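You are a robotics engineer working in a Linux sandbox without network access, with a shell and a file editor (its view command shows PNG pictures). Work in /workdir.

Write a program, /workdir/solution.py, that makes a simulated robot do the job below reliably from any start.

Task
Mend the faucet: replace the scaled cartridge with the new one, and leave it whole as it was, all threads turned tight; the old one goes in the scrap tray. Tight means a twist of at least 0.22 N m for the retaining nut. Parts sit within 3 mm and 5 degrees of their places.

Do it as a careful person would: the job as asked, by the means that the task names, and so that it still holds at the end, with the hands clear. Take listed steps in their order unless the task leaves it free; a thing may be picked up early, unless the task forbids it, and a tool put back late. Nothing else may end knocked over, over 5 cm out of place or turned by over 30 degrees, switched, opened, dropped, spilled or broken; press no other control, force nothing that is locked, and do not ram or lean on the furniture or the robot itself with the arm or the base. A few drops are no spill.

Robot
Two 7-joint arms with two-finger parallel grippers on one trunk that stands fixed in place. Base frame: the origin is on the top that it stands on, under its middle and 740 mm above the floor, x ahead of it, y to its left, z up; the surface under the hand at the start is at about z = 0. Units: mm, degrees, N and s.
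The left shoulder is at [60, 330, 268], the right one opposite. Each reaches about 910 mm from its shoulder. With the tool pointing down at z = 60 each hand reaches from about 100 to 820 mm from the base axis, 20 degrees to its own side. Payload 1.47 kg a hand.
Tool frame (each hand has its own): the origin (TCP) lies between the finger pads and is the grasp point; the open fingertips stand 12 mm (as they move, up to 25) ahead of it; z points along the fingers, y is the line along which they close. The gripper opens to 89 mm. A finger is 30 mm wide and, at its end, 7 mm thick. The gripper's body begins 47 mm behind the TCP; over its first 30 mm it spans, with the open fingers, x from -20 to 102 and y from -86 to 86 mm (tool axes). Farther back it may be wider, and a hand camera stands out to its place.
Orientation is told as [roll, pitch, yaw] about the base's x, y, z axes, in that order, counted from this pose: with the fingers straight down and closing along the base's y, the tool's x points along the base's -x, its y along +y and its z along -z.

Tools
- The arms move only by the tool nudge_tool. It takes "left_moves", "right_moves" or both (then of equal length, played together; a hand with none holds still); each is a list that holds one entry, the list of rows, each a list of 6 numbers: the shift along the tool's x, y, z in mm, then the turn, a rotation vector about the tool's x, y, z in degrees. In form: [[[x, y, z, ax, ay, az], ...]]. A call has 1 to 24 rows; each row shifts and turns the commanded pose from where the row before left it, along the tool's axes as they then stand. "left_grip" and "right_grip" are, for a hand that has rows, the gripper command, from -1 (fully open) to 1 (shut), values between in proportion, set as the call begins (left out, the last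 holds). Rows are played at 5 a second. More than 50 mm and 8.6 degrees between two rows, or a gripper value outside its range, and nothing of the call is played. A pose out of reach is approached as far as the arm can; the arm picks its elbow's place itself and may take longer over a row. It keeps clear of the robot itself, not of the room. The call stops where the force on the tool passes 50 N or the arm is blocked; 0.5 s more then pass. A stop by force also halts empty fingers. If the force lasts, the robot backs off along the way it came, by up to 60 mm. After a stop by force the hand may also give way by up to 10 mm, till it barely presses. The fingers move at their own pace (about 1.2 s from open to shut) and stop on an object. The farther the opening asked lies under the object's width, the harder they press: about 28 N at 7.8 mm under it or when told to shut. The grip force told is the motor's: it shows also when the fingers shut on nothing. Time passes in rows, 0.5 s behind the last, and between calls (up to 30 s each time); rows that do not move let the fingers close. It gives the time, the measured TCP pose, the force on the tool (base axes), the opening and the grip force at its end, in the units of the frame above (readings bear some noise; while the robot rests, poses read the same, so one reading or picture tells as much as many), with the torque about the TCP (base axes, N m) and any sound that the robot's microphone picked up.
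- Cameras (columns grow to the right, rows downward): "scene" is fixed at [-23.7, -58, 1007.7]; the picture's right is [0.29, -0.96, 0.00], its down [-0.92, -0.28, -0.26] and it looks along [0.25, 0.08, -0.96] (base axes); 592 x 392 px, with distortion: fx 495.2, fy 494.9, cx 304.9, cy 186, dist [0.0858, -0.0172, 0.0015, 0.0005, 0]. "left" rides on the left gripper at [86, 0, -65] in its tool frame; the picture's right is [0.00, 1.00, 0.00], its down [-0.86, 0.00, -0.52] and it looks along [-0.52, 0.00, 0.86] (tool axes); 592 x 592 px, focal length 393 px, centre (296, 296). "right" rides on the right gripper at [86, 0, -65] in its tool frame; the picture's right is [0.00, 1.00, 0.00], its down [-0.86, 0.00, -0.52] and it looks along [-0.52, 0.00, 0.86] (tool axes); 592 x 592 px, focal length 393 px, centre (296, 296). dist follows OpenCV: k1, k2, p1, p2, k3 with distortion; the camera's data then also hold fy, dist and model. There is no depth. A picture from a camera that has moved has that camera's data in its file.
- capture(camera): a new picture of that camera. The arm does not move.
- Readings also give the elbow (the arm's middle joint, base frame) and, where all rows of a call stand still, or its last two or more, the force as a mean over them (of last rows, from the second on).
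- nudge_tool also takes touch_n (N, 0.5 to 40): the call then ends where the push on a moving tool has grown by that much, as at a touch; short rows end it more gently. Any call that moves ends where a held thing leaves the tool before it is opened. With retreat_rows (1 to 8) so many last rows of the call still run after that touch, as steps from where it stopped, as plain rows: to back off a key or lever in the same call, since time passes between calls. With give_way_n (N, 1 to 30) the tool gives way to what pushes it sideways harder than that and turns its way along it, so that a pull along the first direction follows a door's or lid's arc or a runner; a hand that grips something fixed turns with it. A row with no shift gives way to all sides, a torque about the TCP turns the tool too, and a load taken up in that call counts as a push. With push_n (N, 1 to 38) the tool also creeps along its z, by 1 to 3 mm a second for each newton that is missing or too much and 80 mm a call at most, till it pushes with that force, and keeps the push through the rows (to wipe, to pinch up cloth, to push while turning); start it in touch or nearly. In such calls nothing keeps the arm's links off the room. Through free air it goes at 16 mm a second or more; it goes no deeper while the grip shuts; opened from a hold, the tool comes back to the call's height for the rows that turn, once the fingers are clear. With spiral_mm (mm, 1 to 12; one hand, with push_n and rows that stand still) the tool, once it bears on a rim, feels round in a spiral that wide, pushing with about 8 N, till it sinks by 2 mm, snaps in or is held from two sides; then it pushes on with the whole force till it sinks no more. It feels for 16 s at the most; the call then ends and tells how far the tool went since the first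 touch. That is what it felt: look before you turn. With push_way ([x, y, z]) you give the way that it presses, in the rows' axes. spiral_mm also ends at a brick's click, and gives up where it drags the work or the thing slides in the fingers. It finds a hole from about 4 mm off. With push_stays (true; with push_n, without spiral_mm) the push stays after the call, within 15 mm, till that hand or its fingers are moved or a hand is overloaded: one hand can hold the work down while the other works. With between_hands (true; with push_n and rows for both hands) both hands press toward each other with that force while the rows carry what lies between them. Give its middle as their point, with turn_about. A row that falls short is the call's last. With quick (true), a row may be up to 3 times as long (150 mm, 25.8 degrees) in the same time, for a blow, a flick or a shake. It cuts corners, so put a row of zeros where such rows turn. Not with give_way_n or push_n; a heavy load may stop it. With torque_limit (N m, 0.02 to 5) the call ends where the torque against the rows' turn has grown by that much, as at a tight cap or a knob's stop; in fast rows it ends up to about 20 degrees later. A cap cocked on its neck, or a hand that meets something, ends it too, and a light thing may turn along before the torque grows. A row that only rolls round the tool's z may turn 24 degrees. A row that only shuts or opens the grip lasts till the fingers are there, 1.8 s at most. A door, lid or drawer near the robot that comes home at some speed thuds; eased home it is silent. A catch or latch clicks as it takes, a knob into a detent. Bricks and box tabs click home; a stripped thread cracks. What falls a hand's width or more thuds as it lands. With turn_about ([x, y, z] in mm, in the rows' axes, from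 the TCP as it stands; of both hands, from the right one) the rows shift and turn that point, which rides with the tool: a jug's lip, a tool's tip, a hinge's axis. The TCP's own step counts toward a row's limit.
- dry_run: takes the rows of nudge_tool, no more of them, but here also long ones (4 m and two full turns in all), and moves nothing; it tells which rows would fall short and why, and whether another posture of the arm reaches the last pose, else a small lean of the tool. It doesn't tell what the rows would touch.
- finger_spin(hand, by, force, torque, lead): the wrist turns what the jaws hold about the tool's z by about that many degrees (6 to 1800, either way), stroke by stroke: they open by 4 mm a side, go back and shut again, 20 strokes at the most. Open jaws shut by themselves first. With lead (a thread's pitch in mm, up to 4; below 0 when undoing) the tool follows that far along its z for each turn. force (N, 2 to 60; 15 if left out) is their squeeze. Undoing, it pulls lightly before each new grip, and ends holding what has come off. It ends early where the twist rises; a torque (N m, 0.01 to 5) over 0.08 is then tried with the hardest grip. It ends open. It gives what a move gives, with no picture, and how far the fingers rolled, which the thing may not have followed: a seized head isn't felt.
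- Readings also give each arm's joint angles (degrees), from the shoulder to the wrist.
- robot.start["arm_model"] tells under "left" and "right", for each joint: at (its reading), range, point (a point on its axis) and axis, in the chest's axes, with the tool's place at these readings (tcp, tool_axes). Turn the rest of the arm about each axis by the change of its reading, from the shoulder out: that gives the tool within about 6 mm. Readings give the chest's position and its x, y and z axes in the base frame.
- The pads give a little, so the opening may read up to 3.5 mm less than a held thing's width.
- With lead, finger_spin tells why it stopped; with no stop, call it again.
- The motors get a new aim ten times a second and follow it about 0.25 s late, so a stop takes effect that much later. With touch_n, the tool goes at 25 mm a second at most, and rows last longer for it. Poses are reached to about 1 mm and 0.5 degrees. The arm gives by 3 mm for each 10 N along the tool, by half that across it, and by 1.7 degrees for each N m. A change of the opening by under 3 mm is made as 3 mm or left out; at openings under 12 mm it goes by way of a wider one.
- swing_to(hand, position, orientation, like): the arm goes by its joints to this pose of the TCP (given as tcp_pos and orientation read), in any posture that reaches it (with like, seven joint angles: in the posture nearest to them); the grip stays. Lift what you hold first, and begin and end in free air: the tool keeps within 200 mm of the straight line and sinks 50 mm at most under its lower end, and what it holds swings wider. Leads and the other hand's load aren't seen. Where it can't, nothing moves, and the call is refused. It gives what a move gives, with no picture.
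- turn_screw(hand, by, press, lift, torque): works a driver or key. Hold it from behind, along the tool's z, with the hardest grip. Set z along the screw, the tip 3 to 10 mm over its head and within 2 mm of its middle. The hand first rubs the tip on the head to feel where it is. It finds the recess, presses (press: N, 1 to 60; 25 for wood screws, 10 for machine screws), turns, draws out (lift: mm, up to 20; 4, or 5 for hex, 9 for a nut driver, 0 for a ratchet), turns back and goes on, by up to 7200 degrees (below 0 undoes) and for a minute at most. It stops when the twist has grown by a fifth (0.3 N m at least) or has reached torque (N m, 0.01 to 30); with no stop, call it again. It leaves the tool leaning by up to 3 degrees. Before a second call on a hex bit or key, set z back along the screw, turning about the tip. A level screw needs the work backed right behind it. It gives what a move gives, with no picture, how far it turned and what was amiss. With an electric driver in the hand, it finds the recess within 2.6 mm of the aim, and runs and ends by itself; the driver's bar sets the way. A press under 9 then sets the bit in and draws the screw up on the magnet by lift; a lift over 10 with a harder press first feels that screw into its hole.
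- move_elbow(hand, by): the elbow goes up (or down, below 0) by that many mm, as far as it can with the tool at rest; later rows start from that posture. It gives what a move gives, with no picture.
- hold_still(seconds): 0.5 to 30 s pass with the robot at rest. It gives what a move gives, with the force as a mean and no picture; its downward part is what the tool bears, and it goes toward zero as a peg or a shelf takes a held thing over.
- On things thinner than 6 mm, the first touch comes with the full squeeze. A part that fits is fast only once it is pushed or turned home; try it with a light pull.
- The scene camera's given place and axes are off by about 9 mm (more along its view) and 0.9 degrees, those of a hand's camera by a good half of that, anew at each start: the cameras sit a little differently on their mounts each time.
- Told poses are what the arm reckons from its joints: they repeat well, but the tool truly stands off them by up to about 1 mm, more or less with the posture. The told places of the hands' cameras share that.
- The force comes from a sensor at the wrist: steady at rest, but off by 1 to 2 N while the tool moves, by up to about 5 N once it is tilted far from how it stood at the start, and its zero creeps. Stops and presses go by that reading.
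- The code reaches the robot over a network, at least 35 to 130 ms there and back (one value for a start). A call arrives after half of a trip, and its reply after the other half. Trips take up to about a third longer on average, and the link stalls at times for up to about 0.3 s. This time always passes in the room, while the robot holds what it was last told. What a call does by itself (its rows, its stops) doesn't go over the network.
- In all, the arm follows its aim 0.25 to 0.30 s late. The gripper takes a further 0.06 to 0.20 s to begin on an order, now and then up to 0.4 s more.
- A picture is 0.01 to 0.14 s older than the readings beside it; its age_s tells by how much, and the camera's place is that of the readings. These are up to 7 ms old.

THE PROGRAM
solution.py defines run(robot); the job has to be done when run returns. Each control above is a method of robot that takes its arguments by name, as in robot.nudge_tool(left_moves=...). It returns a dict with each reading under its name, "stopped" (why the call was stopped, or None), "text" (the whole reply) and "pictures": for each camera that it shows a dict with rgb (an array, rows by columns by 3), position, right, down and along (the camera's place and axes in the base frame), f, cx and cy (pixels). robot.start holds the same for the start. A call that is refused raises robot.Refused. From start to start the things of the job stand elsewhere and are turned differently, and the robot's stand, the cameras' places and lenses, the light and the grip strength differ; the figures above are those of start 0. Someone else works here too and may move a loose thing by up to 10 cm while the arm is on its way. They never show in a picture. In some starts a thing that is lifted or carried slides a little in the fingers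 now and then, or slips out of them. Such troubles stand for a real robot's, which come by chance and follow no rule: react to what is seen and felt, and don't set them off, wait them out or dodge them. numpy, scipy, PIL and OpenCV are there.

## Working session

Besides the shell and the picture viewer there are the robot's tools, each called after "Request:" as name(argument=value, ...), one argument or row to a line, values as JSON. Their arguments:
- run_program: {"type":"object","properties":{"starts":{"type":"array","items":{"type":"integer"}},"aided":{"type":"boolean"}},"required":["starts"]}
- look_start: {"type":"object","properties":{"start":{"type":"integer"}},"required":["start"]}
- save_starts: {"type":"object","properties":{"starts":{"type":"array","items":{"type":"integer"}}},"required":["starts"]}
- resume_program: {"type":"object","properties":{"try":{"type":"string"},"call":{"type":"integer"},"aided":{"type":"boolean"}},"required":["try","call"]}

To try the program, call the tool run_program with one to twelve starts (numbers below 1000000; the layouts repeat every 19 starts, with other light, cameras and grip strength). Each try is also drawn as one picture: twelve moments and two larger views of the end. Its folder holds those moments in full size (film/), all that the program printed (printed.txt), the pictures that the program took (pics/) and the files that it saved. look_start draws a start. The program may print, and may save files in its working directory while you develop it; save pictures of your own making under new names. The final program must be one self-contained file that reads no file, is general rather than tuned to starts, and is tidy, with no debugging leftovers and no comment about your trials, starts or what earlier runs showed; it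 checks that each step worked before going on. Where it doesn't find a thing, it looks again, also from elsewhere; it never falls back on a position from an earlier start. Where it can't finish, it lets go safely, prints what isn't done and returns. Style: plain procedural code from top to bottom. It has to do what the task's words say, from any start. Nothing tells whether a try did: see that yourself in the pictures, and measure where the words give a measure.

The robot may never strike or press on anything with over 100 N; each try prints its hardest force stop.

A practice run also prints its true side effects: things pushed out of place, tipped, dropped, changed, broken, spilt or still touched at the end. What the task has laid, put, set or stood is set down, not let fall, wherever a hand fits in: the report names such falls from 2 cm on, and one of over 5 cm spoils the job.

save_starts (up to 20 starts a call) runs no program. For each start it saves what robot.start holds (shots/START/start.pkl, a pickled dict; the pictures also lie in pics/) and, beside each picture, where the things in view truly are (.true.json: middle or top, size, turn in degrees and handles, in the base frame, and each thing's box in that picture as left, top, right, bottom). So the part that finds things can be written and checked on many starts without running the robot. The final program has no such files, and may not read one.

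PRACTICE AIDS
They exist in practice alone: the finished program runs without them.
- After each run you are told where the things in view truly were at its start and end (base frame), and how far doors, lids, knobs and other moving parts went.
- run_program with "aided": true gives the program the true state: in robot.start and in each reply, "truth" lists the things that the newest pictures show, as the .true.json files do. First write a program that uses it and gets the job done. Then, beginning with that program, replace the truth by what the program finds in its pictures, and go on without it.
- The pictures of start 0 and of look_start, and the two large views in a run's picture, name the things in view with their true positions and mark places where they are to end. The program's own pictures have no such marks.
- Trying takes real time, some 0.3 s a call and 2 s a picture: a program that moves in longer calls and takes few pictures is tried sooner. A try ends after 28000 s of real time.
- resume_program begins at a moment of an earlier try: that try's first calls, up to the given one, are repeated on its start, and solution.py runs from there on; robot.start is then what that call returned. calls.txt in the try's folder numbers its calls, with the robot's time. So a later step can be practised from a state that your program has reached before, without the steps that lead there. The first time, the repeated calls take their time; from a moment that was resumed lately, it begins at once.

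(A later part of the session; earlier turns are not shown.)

Request:
run_program(
  starts=[159],
  aided=true,
)

```text
start 159: the program ran to its end; ended at 744 s after 492 calls; force stops 0; side effects: none; picture: runs/032_start159/film.png
truly, at the start (base frame, mm): cartridge middle [96.0, -53.0, 37.0], turned 73.0 degrees; dome cover middle [214.0, -139.0, 97.0], turned -25.0 degrees; faucet lever middle [245.0, -153.0, 119.0], turned -25.0 degrees; faucet scrap top [377.0, -358.0, 4.0], turned -30.0 degrees; leaflet middle [443.0, -47.0, 133.0], turned -61.0 degrees; scrap tray middle [377.0, -358.0, 13.0], turned -30.0 degrees
truly, at the end (base frame, mm): cartridge middle [213.0, -139.0, 83.0], turned -26.0 degrees; dome cover middle [214.0, -139.0, 97.0], turned -33.0 degrees; faucet lever middle [245.0, -152.0, 119.0], turned -23.0 degrees; scaled cartridge middle [378.0, -357.0, 41.0], turned -90.0 degrees; faucet scrap top [377.0, -358.0, 4.0], turned -30.0 degrees
Beginning anew: the lever slipped from the fingers.
Beginning anew: the dome slipped from the fingers.
Beginning anew: the old cartridge slipped from the fingers.
The nut is turned with 0.43 N m.
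The faucet is mended.
```

```bash
cd /workdir && ls && wc -l src/*.py && cat build.sh && cat /tmp/extra.py
```

```text
build.sh
dev
pics
runs
shots
solution.py
src
start0
   90 src/a_head.py
  204 src/b_motion.py
  171 src/c_match.py
  258 src/c_see.py
   51 src/c_shapes.py
  218 src/d_room.py
  512 src/e_job.py
 1504 total
#!/bin/bash
# build.sh dev|final [extra]
cd /workdir
S="src/a_head.py src/b_motion.py src/d_room.py src/c_match.py src/c_shapes.py src/c_see.py src/e_job.py"
case $1 in
 dev) cat $S dev/dbg.py $2 > solution.py;;
 final) cat $S > solution.py;;
esac
python3 -c "import ast;ast.parse(open('solution.py').read())" && wc -l solution.py
SLIPS, CHANCE, WHICH = 3, 0.3, ('lever', 'dome', 'nut', 'old cartridge', 'new cartridge')

# practice only: opens the jaws on the way, now and then
_play = play
_rng = []
_count = [0]
def play(hand, poses, opening=None, **options):
    st = [x.name for x in traceback.extract_stack()]
    if hand in held and not options and st[-2] == 'go' and st[-3] in ('travel', 'lift') and len(poses) > 1 and _count[0] < SLIPS:
        if not _rng: _rng.append(np.random.default_rng(int(abs(mounting['left']).sum() * 1e6)))
        rng = _rng[0]
        if rng.random() < (CHANCE if st[-3] == 'travel' else CHANCE / 4) and held[hand][0]['name'] in WHICH and 'pass_over' not in st:
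            _count[0] += 1
            k = int(rng.integers(len(poses)))
            if k and not _play(hand, poses[:k]): return False
            log('   ## TUMBLE', held[hand][0]['name'], st[-5:-2], aim[hand][0].round())
            _play(hand, poses[k:k + 2], held[hand][1]['width'] + 14)
    return _play(hand, poses, opening, **options)
```

```bash
cd /workdir && cat src/a_head.py src/b_motion.py
```

```text
"""Replaces the cartridge of a single-lever faucet. Units: mm, degrees, N and N m, in the base frame."""
import re
from contextlib import suppress

import cv2
import numpy as np
from scipy.optimize import least_squares
from scipy.spatial import ConvexHull, distance_matrix
from scipy.spatial.transform import Rotation

HANDS = ('left', 'right')
SIDE = {'left': 1, 'right': -1}
FULLY_OPEN = 88.8
SHOULDER_HEIGHT, UPPER_ARM, FOREARM, HAND_LENGTH = 268.0, 298.0, 405.0, 247.0
UP = np.array([0.0, 0.0, 1.0])
ORIGIN = np.zeros(2)
PLATE_TOP, BODY_TOP, TRAY_FLOOR, TRAY_RIM = 19.0, 88.0, 4.0, 25.0
THREAD_PITCH, THREAD_TURNS = 1.45, 3.0
NUT_TWIST = 0.36
LOOK_FROM = 50.0
ASKEW = 25.0  # how much lower a part may hang that was taken as it had fallen
MID_VIEW = np.array([-68.0, 0.0, 190.0])  # a point in the middle of a hand camera's picture, in tool axes
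MAP_CORNER, MAP_CELL, MAP_SIZE = np.array([-150.0, -650.0]), 5.0, (170, 260)

# seat: height of the part's foot in the whole faucet. hold: height of the TCP over that foot in the grip.
# period: the angle from one heading of the hand to the next at which the jaws meet the part squarely.
PARTS = {
    'lever': dict(seat=107, height=24, hold=27, width=41.6, period=180),
    'dome': dict(seat=88, height=18, hold=26, width=45.2, period=20),
    'nut': dict(seat=80, height=22, hold=36, width=32.0, period=60),
    'cartridge': dict(seat=46, height=74, hold=82.5, width=8.9, period=90),
}
NECK = dict(hold=63, width=22.0, period=15, offset=ORIGIN)  # the other grip on an upright cartridge

# The ways in which a part may lie tipped over. angles: its roll, pitch and yaw from upright.
# pinch: the point of the part over which the hand then takes it. hold: as above, over the table.
TIPPED = {
    'lever': [dict(angles=(180, 0, 0), pinch=(52, 0, 17.5), hold=26.5, width=14.0, period=180),
              dict(angles=(90, 9, 0), pinch=(58, 0, 17.5), hold=28, width=9.0, period=180),
              dict(angles=(-90, 9, 0), pinch=(58, 0, 17.5), hold=28, width=9.0, period=180)],
    'dome': [dict(angles=(180, 0, 0), pinch=(0, 0, 0), hold=29, width=45.2, period=20)],
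    'nut': [dict(angles=(180, 0, 30), pinch=(0, 0, 0), hold=37.5, width=33.5, period=60),
            dict(angles=(90, 0, 90), pinch=(0, 0, -6), hold=30, width=33.5, period=180)],
    'cartridge': [dict(angles=(0, 90, 0), pinch=(0, 0, 17), hold=30, width=35.0, period=180)],
}

robot = None
reading = {}     # the newest readings
aim = {}         # hand: its commanded pose, as (place, axes)
shoulder = {}    # hand: x and y of its shoulder
rest_side = {}   # hand: the direction from its shoulder in which it waits
mounting = {}    # hand: the shift and the turn of its camera from where it is told to sit
held = {}        # hand: (part, grip) while it holds one
heard = set()    # the sounds since it was last cleared
room = {}        # the wall, the faucet, the tray and the leaflet as (place, yaw), and the map of bare table
parts = {}       # name: kind, place, yaw, the height of the foot, and tip, its index in LIES


class Trouble(Exception):
    """The job can't go on."""


class Stuck(Trouble):
    """An arm does not get along its way."""


class Dropped(Trouble):
    """The part has left the fingers."""


def wrap(angle, period=360.0):
    return (angle + period / 2) % period - period / 2


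def unit(angle):
    return np.stack([np.cos(np.radians(angle)), np.sin(np.radians(angle))], -1)


def bearing(vector):
    vector = np.asarray(vector)
    return np.degrees(np.arctan2(vector[..., 1], vector[..., 0]))


def distance(a, b):
    return np.linalg.norm(np.asarray(a)[..., :2] - np.asarray(b)[..., :2], axis=-1)


def turned(points, angle):
    cos, sin = unit(angle)
    return np.asarray(points, float) @ np.array([[cos, sin], [-sin, cos]])


# ---------------------------------------------------------------- moving a hand
# A stop is (place, heading, tilt): the heading is the side on which the hand's camera stands,
# and the tilt leans the fingers from straight down toward that side.

def tool_axes(heading, tilt):
    return Rotation.from_euler('ZXY', [heading, 180, tilt], degrees=True).as_matrix()


def pose_of(stop):
    return stop[0], tool_axes(*stop[1:])


def stop_of(pose):
    place, axes = pose
    heading = bearing(axes[:, 1]) + 90
    return place, heading, np.degrees(np.arctan2(axes[:2, 2] @ unit(heading), -axes[2, 2]))


def measured(hand):
    turn = Rotation.from_euler('xyz', reading[hand + '_orientation'], degrees=True).as_matrix()
    return np.array(reading[hand + '_tcp_pos'], float), turn @ np.diag([-1.0, 1.0, -1.0])


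def outward(hand, place):
    return bearing(np.asarray(place)[..., :2] - shoulder[hand])


def wrist_roll(hand, place, heading):
    return wrap(heading - outward(hand, place))


def arm_span(hand, pose):
    """The line from the shoulder to the wrist."""
    return pose[0] - HAND_LENGTH * pose[1][:, 2] - np.r_[shoulder[hand], SHOULDER_HEIGHT]


def elbow_room(hand, stop):
    """How far the wrist stands from the shoulder; the elbow is folded up at 175."""
    return np.linalg.norm(arm_span(hand, pose_of(stop)), axis=-1)


def raised_elbow(hand, pose):
    """About where the elbow stands when it is as high as it can be."""
    span = arm_span(hand, pose)
    length = np.linalg.norm(span)
    along = np.clip((UPPER_ARM ** 2 - FOREARM ** 2 + length ** 2) / (2 * length), -UPPER_ARM, UPPER_ARM)
    across = np.sqrt(UPPER_ARM ** 2 - along ** 2)
    return shoulder[hand] + (along * np.hypot(*span[:2]) - across * span[2]) / length * unit(bearing(span))


def wall_gap(place):
    foot, back = room['wall']
    return (foot - np.asarray(place)[..., :2]) @ unit(back)


def path(hand, stops, step=45.0, turn=8.0):
    """Poses from the commanded one through the stops, round the shoulder, never rolling the wrist through its back."""
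    stops = [stop_of(aim[hand])] + list(stops)
    poses = [] if np.allclose(pose_of(stops[0])[1], aim[hand][1], atol=0.01) else [pose_of(stops[0])]
    shares = np.linspace(0, 1, 41)
    for (place0, heading0, tilt0), (place1, heading1, tilt1) in zip(stops, stops[1:]):
        places = np.linspace(place0, place1, len(shares))
        radii = distance(places, shoulder[hand])
        places[:, :2] += (min(radii[0], radii[-1], 250) - radii).clip(0)[:, None] * unit(outward(hand, places))
        tilts = np.linspace(tilt0, tilt1, len(shares))
        headings = np.unwrap(outward(hand, places), period=360) + np.linspace(
            wrist_roll(hand, place0, heading0), wrist_roll(hand, place1, heading1), len(shares))
        rows = np.maximum(np.linalg.norm(np.diff(places, axis=0), axis=1) / step,
                          np.hypot(np.diff(headings), np.diff(tilts)) / turn)
        rows = np.r_[0, np.cumsum(rows + 1e-6)]
        for row in np.linspace(0, rows[-1], int(rows[-1]) + 2)[1:]:
            *place, heading, tilt = (np.interp(row, rows, each) for each in (*places.T, headings, tilts))
            poses.append((np.array(place), tool_axes(heading, tilt)))
    return poses


def moves(hand, poses):
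    rows = []
    for (place0, axes0), (place1, axes1) in zip([aim[hand]] + poses, poses):
        turn = Rotation.from_matrix(axes0.T @ axes1).as_rotvec(degrees=True)
        rows.append(np.r_[axes0.T @ (place1 - place0), turn].round(4).tolist())
    return {hand + '_moves': [rows]}


def can_follow(hand, stops):
    poses = path(hand, stops)
    poses = poses[::-1][::1 + len(poses) // 24][::-1]
    return (all(wall_gap(raised_elbow(hand, pose)) > 185 for pose in poses)
            and 'fall short' not in robot.dry_run(**moves(hand, poses))['text'])


def holds(hand, grip):
    return -2.0 < reading[hand + '_grip_width'] - grip['width'] < 0.17 * grip['width'] + 2


def note_fall(hand):
    """A part that slips near the faucet's axis is first sought on the faucet."""
    part, _ = held.pop(hand)
    place = measured(hand)[0][:2]
    part.update(place=place, foot=0, fitted=False, lost=True, fallen=True)
    if distance(place, room['faucet'][0]) < 30 and not part['tip']:
        yaw = part['yaw'] if part['kind'] == 'nut' else seated_yaw(part['kind'])
        foot = PARTS[part['kind']]['seat'] + (THREAD_TURNS * THREAD_PITCH if part['kind'] == 'nut' else 0)
        part.update(place=room['faucet'][0], yaw=yaw, foot=foot, fitted=True, lost=False)
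    return Dropped(f'the {part["name"]} slipped from the fingers')


def play(hand, poses, opening=None, **options):
    """Moves through the poses. False where the robot stopped early or fell short.

    An arm that stands by the wall goes in short stages, and its elbow is raised when it strays toward the wall."""
    if opening is not None:
        options[hand + '_grip'] = float(1 - 2 * opening / FULLY_OPEN)
    size = 24 if wall_gap(shoulder[hand]) > 450 else 4
    for first in range(0, len(poses), size):
        if wall_gap(reading[hand + '_elbow']) < 235:
            reading.update(robot.move_elbow(hand=hand, by=200))
        batch = poses[first:first + size]
        reading.update(robot.nudge_tool(**moves(hand, batch), **options))
        heard.update(re.findall(r'heard: (\w+)', reading['text']))
        arrived = not reading['stopped'] and 'out of reach' not in reading['text']
        aim[hand] = batch[-1] if arrived else measured(hand)
        if hand in held and not holds(hand, held[hand][1]):
            raise note_fall(hand)
        if not arrived:
            return False
    return True


def note_drift(hand):
    """Makes the commanded pose known anew where a free hand stands off it."""
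    (place, axes), (true_place, true_axes) = aim[hand], measured(hand)
    miss = np.linalg.norm(true_place - place)
    if np.linalg.norm(reading[hand + '_force']) < 2.5:
        if miss > 1.2:
            place = true_place + 0.5 * (place - true_place) / miss
        if Rotation.from_matrix(axes.T @ true_axes).magnitude() > np.radians(1.2):
            axes = true_axes
        aim[hand] = place, axes


def go(hand, stops, step=45.0, **options):
    """Moves through the stops in free air."""
    for _ in range(2):
        if play(hand, path(hand, stops, step), **options):
            note_drift(hand)
            return
        if reading['stopped'] and 'left the tool' not in reading['text']:
            break
        stops = stops[int(np.argmin([np.linalg.norm(stop[0] - aim[hand][0]) for stop in stops])):]
    raise Stuck(f'the {hand} arm is held up on its way')


def glide(hand, pose, step=25.0, **options):
    """Moves to any pose in a straight line. False where something is in the way."""
    for _ in range(2):
        place, axes = aim[hand]
        turn = Rotation.from_matrix(axes.T @ pose[1]).as_rotvec()
        rows = 1 + int(max(np.linalg.norm(pose[0] - place) / step, np.degrees(np.linalg.norm(turn)) / 8))
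        if play(hand, [(place + share * (pose[0] - place), axes @ Rotation.from_rotvec(share * turn).as_matrix())
                       for share in np.linspace(0, 1, rows + 1)[1:]], **options):
            return True
        if 'blocked' in reading['text']:
            break
    return False


def shifted(hand, shift):
    place, heading, tilt = stop_of(aim[hand])
    return place + shift, heading, tilt


def set_jaws(hand, opening):
    play(hand, [aim[hand]], opening)


def settle(hand, stop):
    go(hand, [stop])
    if np.linalg.norm(aim[hand][0] - stop[0]) > 0.1:
        go(hand, [stop])


def upward_force(hand):
    play(hand, [aim[hand]] * 3)
    return reading[hand + '_mean force'][2]


def ease_to(hand, pose):
    return glide(hand, pose, step=5, touch_n=8)


def bear_down(hand, force, **options):
    """Sinks till the tool pushes with that force; gives the height of the TCP."""
    for _ in range(25):
        before = aim[hand]
        play(hand, [before] * 8, push_n=force, push_way=(before[1].T @ -UP).round(4).tolist(), **options)
        height, push = measured(hand)[0][2], reading[hand + '_force'][2]
        place, axes = measured(hand) if options else before
        aim[hand] = np.r_[place[:2], height - 0.4 * max(push, 0)], axes
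        if options or push > 0.75 * force or 'out of reach' in reading['text']:
            break
    return height
```

```bash
cd /workdir && cat src/d_room.py src/c_see.py
```

```text
# ---------------------------------------------------------------- keeping clear of things
# A block is an upright prism: (middle, yaw, half length, half width, rounding, bottom, top).

def obstacles(without=()):
    blocks = [(ORIGIN, 0, 0, 0, 52, 0, 62), (ORIGIN, 0, 0, 0, 30, 0, 700),
              (np.array([-14.0, 0.0]), 0, 88, 19, 8, 88, 106)]
    for hand in HANDS:
        blocks += [(shoulder[hand], 0, 0, 0, 65, 0, 30), (shoulder[hand], 0, 0, 0, 55, 0, 330)]
    if not parts:
        return blocks
    place, back = room['wall']
    blocks.append((place + 100 * unit(back), back, 100, 2000, 0, 0, 2000))
    place, yaw = room['faucet']
    if 'faucet' not in without:
        blocks += [(place, yaw - 20, 88, 58, 0, 0, PLATE_TOP), (place, 0, 0, 0, 25, 0, BODY_TOP)]
        blocks += [(place + out * unit(yaw), yaw, 14, 0, 11, 40 + 0.23 * out, 72 + 0.23 * out) for out in (35, 60, 85, 112)]
    place, yaw = room['tray']
    for side in (-1, 1):
        blocks += [(place + turned((63.5 * side, 0), yaw), yaw, 1.5, 50, 0, 0, TRAY_RIM),
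                   (place + turned((0, 48.5 * side), yaw), yaw, 65, 1.5, 0, 0, TRAY_RIM)]
    place, back = room['leaflet']
    for share in np.arange(8) / 8:
        front = 145 * share
        blocks.append((place + (front + 195) / 2 * unit(back), back, (195 - front) / 2, 212, 0, 0,
                       265 * share + 33))
    in_hand = [part['name'] for part, _ in held.values()]
    for name, part in parts.items():
        if name not in in_hand and name not in without and not (part['fitted'] and 'faucet' in without):
            for low, high in lie_of(part)['bounds']:
                half = (high - low)[:2] / 2
                blocks.append((part['place'] + turned(low[:2] + half, part['yaw']), part['yaw'], *(half - 0.8 * min(half)),
                               0.8 * min(half), part['foot'] + low[2], part['foot'] + high[2]))
    return blocks


def fingertips(opening):
    """How far the fingertips stand ahead of the TCP."""
    return np.sqrt(55 ** 2 - (opening / 2 - 8.9) ** 2) - 30


def hand_balls(opening):
    """The hand as balls (x, y, z, radius) in tool axes."""
    tip, half = fingertips(opening), opening / 2
    balls = [(88, 0, -72, 28), (50, 0, -85, 25), (0, 0, -120, 48), (0, 0, -180, 55), (0, 0, -240, 60)]
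    for side in (-1, 1):
        balls += [(x, side * (half + 4), tip - 5, 5) for x in (-10, 0, 10)]
        balls += [(x, side * (half + 6), tip - back, 7) for x in (-8, 8) for back in (17, 30)]
        balls += [(0, side * (half + 12), tip - 45, 17), (0, side * (half + 22), tip - 64, 22),
                  (0, side * 25, -78, 31)]
    return np.array(balls, float)


def grip_stop(grip, place, yaw, foot):
    """The hand's stop at which it has that grip on a part that stands there."""
    heading = yaw + grip['turn']
    along = tool_axes(heading, grip['tilt'])[:, 2]
    return np.r_[place + turned(grip['offset'], yaw), foot + grip['hold'] - 16] - 16 * along, heading, grip['tilt']


def pick_stop(grip, part):
    return grip_stop(grip, part['place'], part['yaw'], part['foot'])


def backed_off(stop, by):
    place, heading, tilt = stop
    return place - by * tool_axes(heading, tilt)[:, 2], heading, tilt


def load_balls(part, grip):
    """A gripped part's hull as small balls in tool axes."""
    points = lie_of(part)['shape']['points'][::7]
    if part['fallen'] and not part['fitted']:
        points = np.r_[points, points - ASKEW * UP]
    place, axes = pose_of(grip_stop(grip, ORIGIN, 0, 0))
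    return np.c_[(points - place) @ axes, np.full(len(points), 2.0)]


def clearance(balls, places, axes, blocks):
    """The least gap between the balls and the blocks, for each place of the TCP."""
    points = np.asarray(places)[..., None, :] + balls[:, :3] @ axes.T
    least = np.full(points.shape[:-1], np.inf)
    for middle, yaw, half_length, half_width, rounding, bottom, top in blocks:
        out = np.abs(turned(points[..., :2] - middle, -yaw)) - (half_length, half_width)
        flat = np.linalg.norm(np.maximum(out, 0), axis=-1) + np.minimum(out.max(-1), 0) - rounding
        tall = np.maximum(bottom - points[..., 2], points[..., 2] - top)
        gap = np.hypot(np.maximum(flat, 0), np.maximum(tall, 0)) + np.minimum(np.maximum(flat, tall), 0)
        least = np.minimum(least, gap)
    return (least - balls[:, 3]).min(-1)


def routes(hand, stop):
    """Ways to the stop: straight on, or with the hand's turn made on the way, first, last or high up."""
    start = stop_of(aim[hand])
    middle = np.r_[lookout(hand)[:2], max(start[0][2], stop[0][2])]
    return [[stop]] + [[(via, outward(hand, via) + wrist_roll(hand, *end[:2]), end[2]) for end in (start, stop)] + [stop]
                       for via in (middle, start[0], stop[0], lookout(hand))]


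def in_reach(hand, stops):
    return any(can_follow(hand, route + stops[1:]) for route in routes(hand, stops[0])[::4])


def raised(hand, route, balls, step):
    """The route lifted over the things on the way, and by how much it is tighter than at its ends."""
    blocks = obstacles()
    line = [aim[hand]] + path(hand, route, step=step - 5, turn=7.5)
    lifts = np.arange(0, 320, 8.0)
    need, widest = [], []
    for place, axes in line:
        gaps = clearance(balls, place + lifts[:, None] * UP, axes, blocks)
        tight = np.flatnonzero(gaps < min(14, gaps[-1] - 1))
        need.append(place[2] + lifts[tight[-1] + 1] if len(tight) else 0)
        widest.append(gaps[-1])
    need = np.max([need, need[1:] + [0], [0] + need[:-1]], axis=0)
    heights = np.minimum(np.maximum.accumulate(need), np.maximum.accumulate(need[::-1])[::-1])
    stops = [stop_of((np.r_[place[:2], max(place[2], height)], axes)) for (place, axes), height in zip(line, heights)]
    return stops + route[-1:], min(14, widest[0], widest[-1]) - min(widest)


def travel(hand, stop, opening=None):
    """Goes to the stop, as low as the things on the way allow."""
    balls = hand_balls(max(reading[hand + '_grip_width'], opening or 0))
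    step = 45.0
    if hand in held:
        balls, step = np.r_[balls, load_balls(*held[hand])], 25.0
    ways = []
    for route in routes(hand, stop):
        stops, lack = raised(hand, route, balls, step)
        ways.append((max(lack, 3) + 10 * (not can_follow(hand, stops)), stops))
        if ways[-1][0] == 3:
            break
    go(hand, min(ways, key=lambda way: way[0])[1], step, opening=opening)


def lookout(hand):
    return np.array([260.0, 110.0 * SIDE[hand], 450.0])


def back_out(hand):
    """Frees an arm that is held up, by the roomiest short move that it can make."""
    blocks, balls = obstacles(), hand_balls(reading[hand + '_grip_width'])
    stops = [shifted(hand, np.r_[40 * unit(way), rise]) for way in range(0, 360, 30) for rise in (10, 40)]
    stops.sort(key=lambda stop: -min(clearance(balls, *pose_of(stop), blocks), 30) - 0.3 * elbow_room(hand, stop))
    stop = next((stop for stop in stops if can_follow(hand, [stop])), None)
    if stop:
        ease_to(hand, pose_of(stop))


def retire(hand):
    """Lifts the hand out of the other one's way, with the elbow upright."""
    place, heading, _ = stop_of(aim[hand])
    rest = np.r_[shoulder[hand] + 260 * unit(rest_side[hand]), 600]
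    if np.linalg.norm(place - rest) < 10:
        return
    roll = np.clip(wrist_roll(hand, place, heading), -60, 60)
    for _ in range(4):
        try:
            if aim[hand][0][2] < 399 and parts:
                travel(hand, (lookout(hand), outward(hand, lookout(hand)) + roll, 0))
            go(hand, [shifted(hand, max(0, 400 - aim[hand][0][2]) * UP)])
            break
        except Stuck:
            back_out(hand)
    if aim[hand][0][2] < 300:
        raise Stuck(f'the {hand} arm does not come free')
    with suppress(Stuck):
        go(hand, [(rest, rest_side[hand] + roll, 0)])
    posture = [-SIDE[hand] * rest_side[hand], -15, 0, 65, 0, 130, SIDE[hand] * roll]
    with suppress(robot.Refused):
        reading.update(robot.swing_to(hand=hand, position=rest.tolist(), like=[float(angle) for angle in posture],
                                      orientation=[0, 0, float(wrap(rest_side[hand] + roll + 180))]))
        aim[hand] = measured(hand)


def other(hand):
    return HANDS[1 - HANDS.index(hand)]


def bare(places):
    """How far the bare table reaches round each place."""
    cells = np.rint((np.asarray(places) - MAP_CORNER) / MAP_CELL).astype(int)
    cells = np.clip(cells, 0, np.array(room['bare'].shape[::-1]) - 1)
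    return room['bare'][cells[..., 1], cells[..., 0]]


def free_spot(hand, worker):
    """A place and yaw on the table where this hand can stand its part and the worker can take it again."""
    part, grip = held[hand]
    faucet = room['faucet'][0]
    places = grid(faucet, 375, 15)
    usable = bare(places) > 45
    for each in (hand, worker):
        usable &= (distance(places, shoulder[each]) > 260) & (distance(places, shoulder[each]) < 600)
    places = places[usable]
    blocks = obstacles(without=[part['name']])
    balls = np.r_[hand_balls(grip['opening']), load_balls(part, grip)]
    if part['tip'] or not grip['fits']:
        balls = np.r_[balls, [(0, 0, -20, 60)]]
    choices = []
    for heading in range(0, 360, 20):
        offset, _, tilt = grip_stop(grip, ORIGIN, heading - grip['turn'], 0)
        tcps = np.c_[places, np.zeros(len(places))] + offset
        gaps = np.min([clearance(balls, tcps + lift * UP, tool_axes(heading, tilt), blocks) for lift in (0, 50)], 0)
        rolls = np.abs([wrist_roll(worker, places, heading - grip['turn'] + each['turn'])
                        for each in fitting_grips(worker, part)]).min(0)
        rolls = np.maximum(rolls, np.abs(wrist_roll(hand, places, heading)))
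        cramped = np.maximum(250 - elbow_room(hand, (tcps, heading, tilt)), 0)
        merit = (np.minimum(gaps, 35) - 0.06 * distance(places, faucet) - 0.04 * distance(places, aim[hand][0])
                 - 0.04 * rolls - 0.03 * abs(wrap(heading - stop_of(aim[hand])[1])) - 0.5 * cramped
                 + 0.05 * np.minimum(distance(places, shoulder[other(worker)]), 330))
        choices += [(merit[i], places[i], heading - grip['turn']) for i in np.flatnonzero((gaps > 12) & (rolls < 105))]
    for _, place, yaw in sorted(choices, key=lambda choice: -choice[0])[:60:3]:
        stop = grip_stop(grip, place, yaw, 0)
        if in_reach(hand, [backed_off(stop, 110), stop]):
            return place, yaw
    raise Trouble(f'there is no free spot for the {part["name"]}')


# ---------------------------------------------------------------- finding things

def look(hand):
    return view_of(hand, robot.capture(camera=hand)['pictures'][hand])


def overview(spread):
    """Views straight down from high up, three by each hand."""
    views = []
    for hand in HANDS:
        retire(other(hand))
        place = lookout(hand) + (0, spread * SIDE[hand], 0)
        first = np.sign(wrist_roll(hand, *stop_of(aim[hand])[:2])) or 1
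        if not parts:
            go(hand, [shifted(hand, max(0, 400 - aim[hand][0][2]) * UP)])
        for roll in (90, 0, -90):
            travel(hand, (place, outward(hand, place) + first * roll, 31))
            views.append(look(hand))
    return views


def best_score(views, shape, place, yaw, foot):
    """The score in the view that shows the shape best."""
    return max(scan([view], shape, grid(place, 9, 1.5), [yaw], foot, 1.5)[0].max() for view in views)


def table(step):
    places = grid(np.array([300.0, 0.0]), 560, step)
    return places[np.abs(places[:, 0] - 300) < 380]


def in_the_open(places):
    """Leaves out the places at the robot's feet and behind the leaflet's front."""
    middle, back = room['leaflet']
    depth, across = turned(places - middle, -back).T
    at_feet = np.min([distance(places, foot) for foot in [np.zeros(2), *shoulder.values()]], 0) < 65
    return places[~at_feet & ((depth < -8) | (np.abs(across) > 215 + 0.3 * depth))]


def map_table(views):
    """Notes how far the bare wood reaches round each place, and the leaflet as the gap that it leaves in it."""
    columns, rows = np.meshgrid(*map(np.arange, MAP_SIZE))
    places = MAP_CORNER + MAP_CELL * np.dstack([columns, rows])
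    wood = np.max([cv2.remap(np.float32(view['levels'][2][EDGE_BINS + COLOURS.index('wood')]),
                             np.float32(project(camera_in(view), np.dstack([places, 0 * rows])) / 4),
                             None, cv2.INTER_LINEAR) for view in views], 0)
    wood = cv2.medianBlur(np.uint8(wood > 0.2 * MAP_SCALE), 3)
    wood[(0, -1), :] = wood[:, (0, -1)] = 0
    room['bare'] = MAP_CELL * cv2.distanceTransform(wood, cv2.DIST_L2, 5)
    fits = []
    for back in range(-110, 111, 2):
        depth, across = turned(grid(np.zeros(2), 60 * MAP_CELL, MAP_CELL), -back).T
        inside = (depth > 0) & (depth < 150) & (np.abs(across) < 210)
        margin = (depth > -25) & (depth < 150) & (np.abs(across) < 240) & ~inside
        pattern = (margin / margin.sum() - inside / inside.sum()).reshape(121, 121)
        scores = cv2.filter2D(np.float32(wood), -1, pattern, borderType=cv2.BORDER_CONSTANT).ravel()
        fits.append((scores.max(), places.reshape(-1, 2)[scores.argmax()], back))
    _, place, back = max(fits, key=lambda result: result[0])
    room['leaflet'] = fit(views, SHAPES['leaflet'], 0, grid(place, 42, 6), back + np.arange(-2, 3, 2), 6, finest=2)[1:]


def note_wall():
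    """The wall rises from the table's back edge, which runs along the faucet's plate."""
    back = room['faucet'][1] + 70
    wood = MAP_CORNER + MAP_CELL * np.argwhere(room['bare'].T > 10)
    room['wall'] = (np.percentile(wood @ unit(back), 99.5) + 12) * unit(back), back


def seated_yaw(kind):
    """A cartridge's key points away from the spout, the lever along it."""
    return room['faucet'][1] + (180 if kind == 'cartridge' else 0)


def note_part(name, place, fitted):
    kind = name.split()[-1]
    parts[name] = dict(name=name, kind=kind, place=place, yaw=seated_yaw(kind), foot=PARTS[kind]['seat'] * fitted,
                       tip=0, fitted=fitted, lost=not fitted, fallen=False, missed=[])


def survey():
    """Finds the leaflet, the faucet, the tray, the new cartridge and the wall; gives the views."""
    wanted = [('faucet', 13, range(0, 360, 12)), ('tray', 20, range(0, 180, 20)), ('new cartridge', 7, [0])]
    views = []
    for spread in (0, 160):
        views += overview(spread)
        map_table(views)
        while wanted:
            name, step, yaws = wanted[0]
            _, place, yaw = fit(views, SHAPES[name], 0, in_the_open(table(step)), yaws, step, finest=2)
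            if best_score(views, SHAPES[name], place, yaw, 0) < 0.3:
                break
            room[wanted.pop(0)[0]] = place, yaw
        if not wanted:
            break
    else:
        raise Trouble(f'the {wanted[0][0]} is not to be seen')
    note_wall()
    note_part('new cartridge', room.pop('new cartridge')[0], fitted=False)
    for name in ('lever', 'dome', 'nut', 'old cartridge'):
        note_part(name, room['faucet'][0], fitted=True)
    return views


def calibrate(views):
    """Finds the cameras' mounting errors and the faucet's axis from the lever's marks and the plate's screws."""
    place, yaw = room['faucet']
    names = ['marks'] + 4 * ['screw']
    spots = place + turned([(0, 0), (75, 45), (75, -45), (-75, 45), (-75, -45)], yaw - 20)
    feet, tops = [PARTS['lever']['seat']] + 4 * [PLATE_TOP], [131.1] + 4 * [PLATE_TOP + 1]
    sightings = []
    for view in views:
        for index, name in enumerate(names):
            score, spot, _ = fit([view], SHAPES[name], feet[index], grid(spots[index], 20, 1), [yaw], 1, 0.1, tries=1)
            if score > 0.55:
                sightings.append((view, index, project(camera_in(view), np.r_[spot, tops[index]])))

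    def misses(unknown):
        errors = dict(zip(HANDS, unknown[:12].reshape(2, 6)))
        points = np.c_[spots + unknown[12:].reshape(-1, 2), tops]
        pixels = [project(camera_of(view['picture'], errors[view['hand']]), points[index]) - pixel
                  for view, index, pixel in sightings]
        return np.r_[np.ravel(pixels), unknown[:12] / np.tile(np.repeat([8, 0.8], 3), 2)]

    rough = least_squares(misses, np.zeros(22), loss='soft_l1')
    result = least_squares(misses, rough.x, loss='cauchy')
    agree = np.linalg.norm(result.fun[:-12].reshape(-1, 2), axis=1) < 2
    if sum(good and index == 0 for good, (_, index, _) in zip(agree, sightings)) < 3:
        return False
    mounting.update(zip(HANDS, result.x[:12].reshape(2, 6)))
    axis = place + result.x[12:14]
    yaws = yaw + np.arange(-6, 6, 0.25)
    room['faucet'] = axis, scan(views[-4:], SHAPES['lever'], axis[None], yaws, feet[0], 0.5)[1][0]
    return True


def centre_on_faucet(hand, views):
    """Looks at the whole faucet from all round, and notes the parts in it."""
    for height in (184, 215):
        place = np.r_[room['faucet'][0], height]
        first = np.sign(wrist_roll(hand, *stop_of(aim[hand])[:2])) or 1
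        for roll in (105, 35, -35, -105):
            travel(hand, (place, outward(hand, place) + first * roll, 0))
            views.append(look(hand))
        if calibrate(views):
            for part in parts.values():
                if part['fitted']:
                    note_part(part['name'], room['faucet'][0], fitted=True)
            return
    raise Trouble("the faucet's axis can not be made out")


def views_round(hand, place):
    """Up to three views of the place from different sides."""
    views, sides = [], []
    blocks = obstacles()
    for each in (hand, other(hand)):
        balls = np.r_[hand_balls(FULLY_OPEN), load_balls(*held[each])] if each in held else hand_balls(FULLY_OPEN)
        headings = sorted(range(0, 360, 15), key=lambda heading: abs(wrap(heading - stop_of(aim[each])[1])))
        for tilt, heading in [(tilt, heading) for tilt in (0, 15, 31) for heading in headings]:
            axes = tool_axes(heading, tilt)
            stop = np.r_[place, 20] - axes @ MID_VIEW, heading, tilt
            if (len(views) < 3 and other(each) not in held and all(abs(wrap(heading - side)) > 85 for side in sides)
                    and clearance(balls, stop[0], axes, blocks) > 25 and abs(wrist_roll(each, *stop[:2])) < 130
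                    and 220 < elbow_room(each, stop) < 700 and in_reach(each, [stop])):
                retire(other(each))
                with suppress(Stuck):
                    travel(each, stop, None if each in held else FULLY_OPEN)
                    views.append(look(each))
                    sides.append(heading)
    return views


def ground(places):
    """The height of what bears a part at each of the places."""
    (faucet, faucet_yaw), (tray, tray_yaw) = room['faucet'], room['tray']
    on_plate = (np.abs(turned(places - faucet, 20 - faucet_yaw)) < (87, 57)).all(-1)
    in_tray = (np.abs(turned(places - tray, -tray_yaw)) < (62, 47)).all(-1)
    return np.where(on_plate, PLATE_TOP, np.where(in_tray, TRAY_FLOOR, 0))


def find(views, part, places):
    """Notes where and how the part lies among the places. False where the views don't show it."""
    places = in_the_open(places)
    for each in parts.values():
        if each is not part:
            places = places[distance(places, each['place']) > 28]
    if not views or not len(places):
        return False
    feet = ground(places)
    fits = [(*fit(views, lie['shape'], foot, places[feet == foot], lie['yaws'], 5, finest=0.6), foot, tip)
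            for tip, lie in enumerate(LIES[part['name']]) for foot in np.unique(feet)]
    _, place, yaw, foot, tip = max(fits, key=lambda result: result[0])
    if best_score(views, LIES[part['name']][tip]['shape'], place, yaw, foot) < 0.33:
        return False
    part.update(place=place, foot=foot, tip=tip, fitted=False)
    if len(lie_of(part)['yaws']) > 1:
        part['yaw'] = yaw
    return True


def find_key(views, part):
    """Notes which way an upright cartridge's key points. False where the views don't show it."""
    score, yaw = max(np.ravel(scan([view], SHAPES['key'], part['place'][None], range(0, 360, 3), part['foot'], 1)).tolist()
                     for view in views)
    if score > 0.44:
        part['yaw'] = yaw
    return score > 0.44


def search(hand, part):
    """Looks for a loose part round its last known place, then all over the table."""
    for attempt in range(3):
        views = views_round(hand, part['place'])
        if find(views, part, grid(part['place'], 200, 5)):
            if part['kind'] != 'cartridge' or part['tip'] or find_key(views, part):
                part['lost'] = False
                return
        elif attempt < 2:
            find(overview(160 * attempt), part, table(5))
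    raise Trouble(f'the {part["name"]} is not to be found')


def sight(hand, part):
    """Makes the part's place and yaw exact from just above it. False where it is not there."""
    if part['tip'] or part['fitted'] and part['kind'] != 'nut':
        return True
    views, shape = [look(hand)], lie_of(part)['shape']
    if part['fitted']:
        part['yaw'] += wrap(scan(views, shape, part['place'][None], range(60), part['foot'], 1)[1][0] - part['yaw'], 60)
        return True
    yaws = part['yaw'] + (np.arange(-30, 31, 10) if len(lie_of(part)['yaws']) > 1 else np.zeros(1))
    score, place, yaw = fit(views, shape, part['foot'], grid(part['place'], 30, 2), yaws, 2, tries=1)
    if score < 0.33:
        return False
    moved, part['place'] = distance(place, part['place']) > 8, place
    if part['kind'] == 'cartridge':
        return find_key(views, part) or not moved
    part['yaw'] = yaw
    return True


def find_tray(views):
    if not views:
        return False
    _, place, yaw = fit(views, SHAPES['tray'], 0, grid(room['tray'][0], 130, 10), range(0, 180, 12), 10, finest=1)
    if best_score(views, SHAPES['tray'], place, yaw, 0) < 0.3:
        return False
    room['tray'] = place, yaw
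    return True


def lever_error(hand):
    """By how much the fitted lever points off its first direction, as seen from above."""
    place, yaw = room['faucet']
    yaws = yaw + np.arange(-20, 20, 0.25)
    return scan([look(hand)], SHAPES['lever'], place[None], yaws, PARTS['lever']['seat'], 0.5)[1][0] - yaw
```

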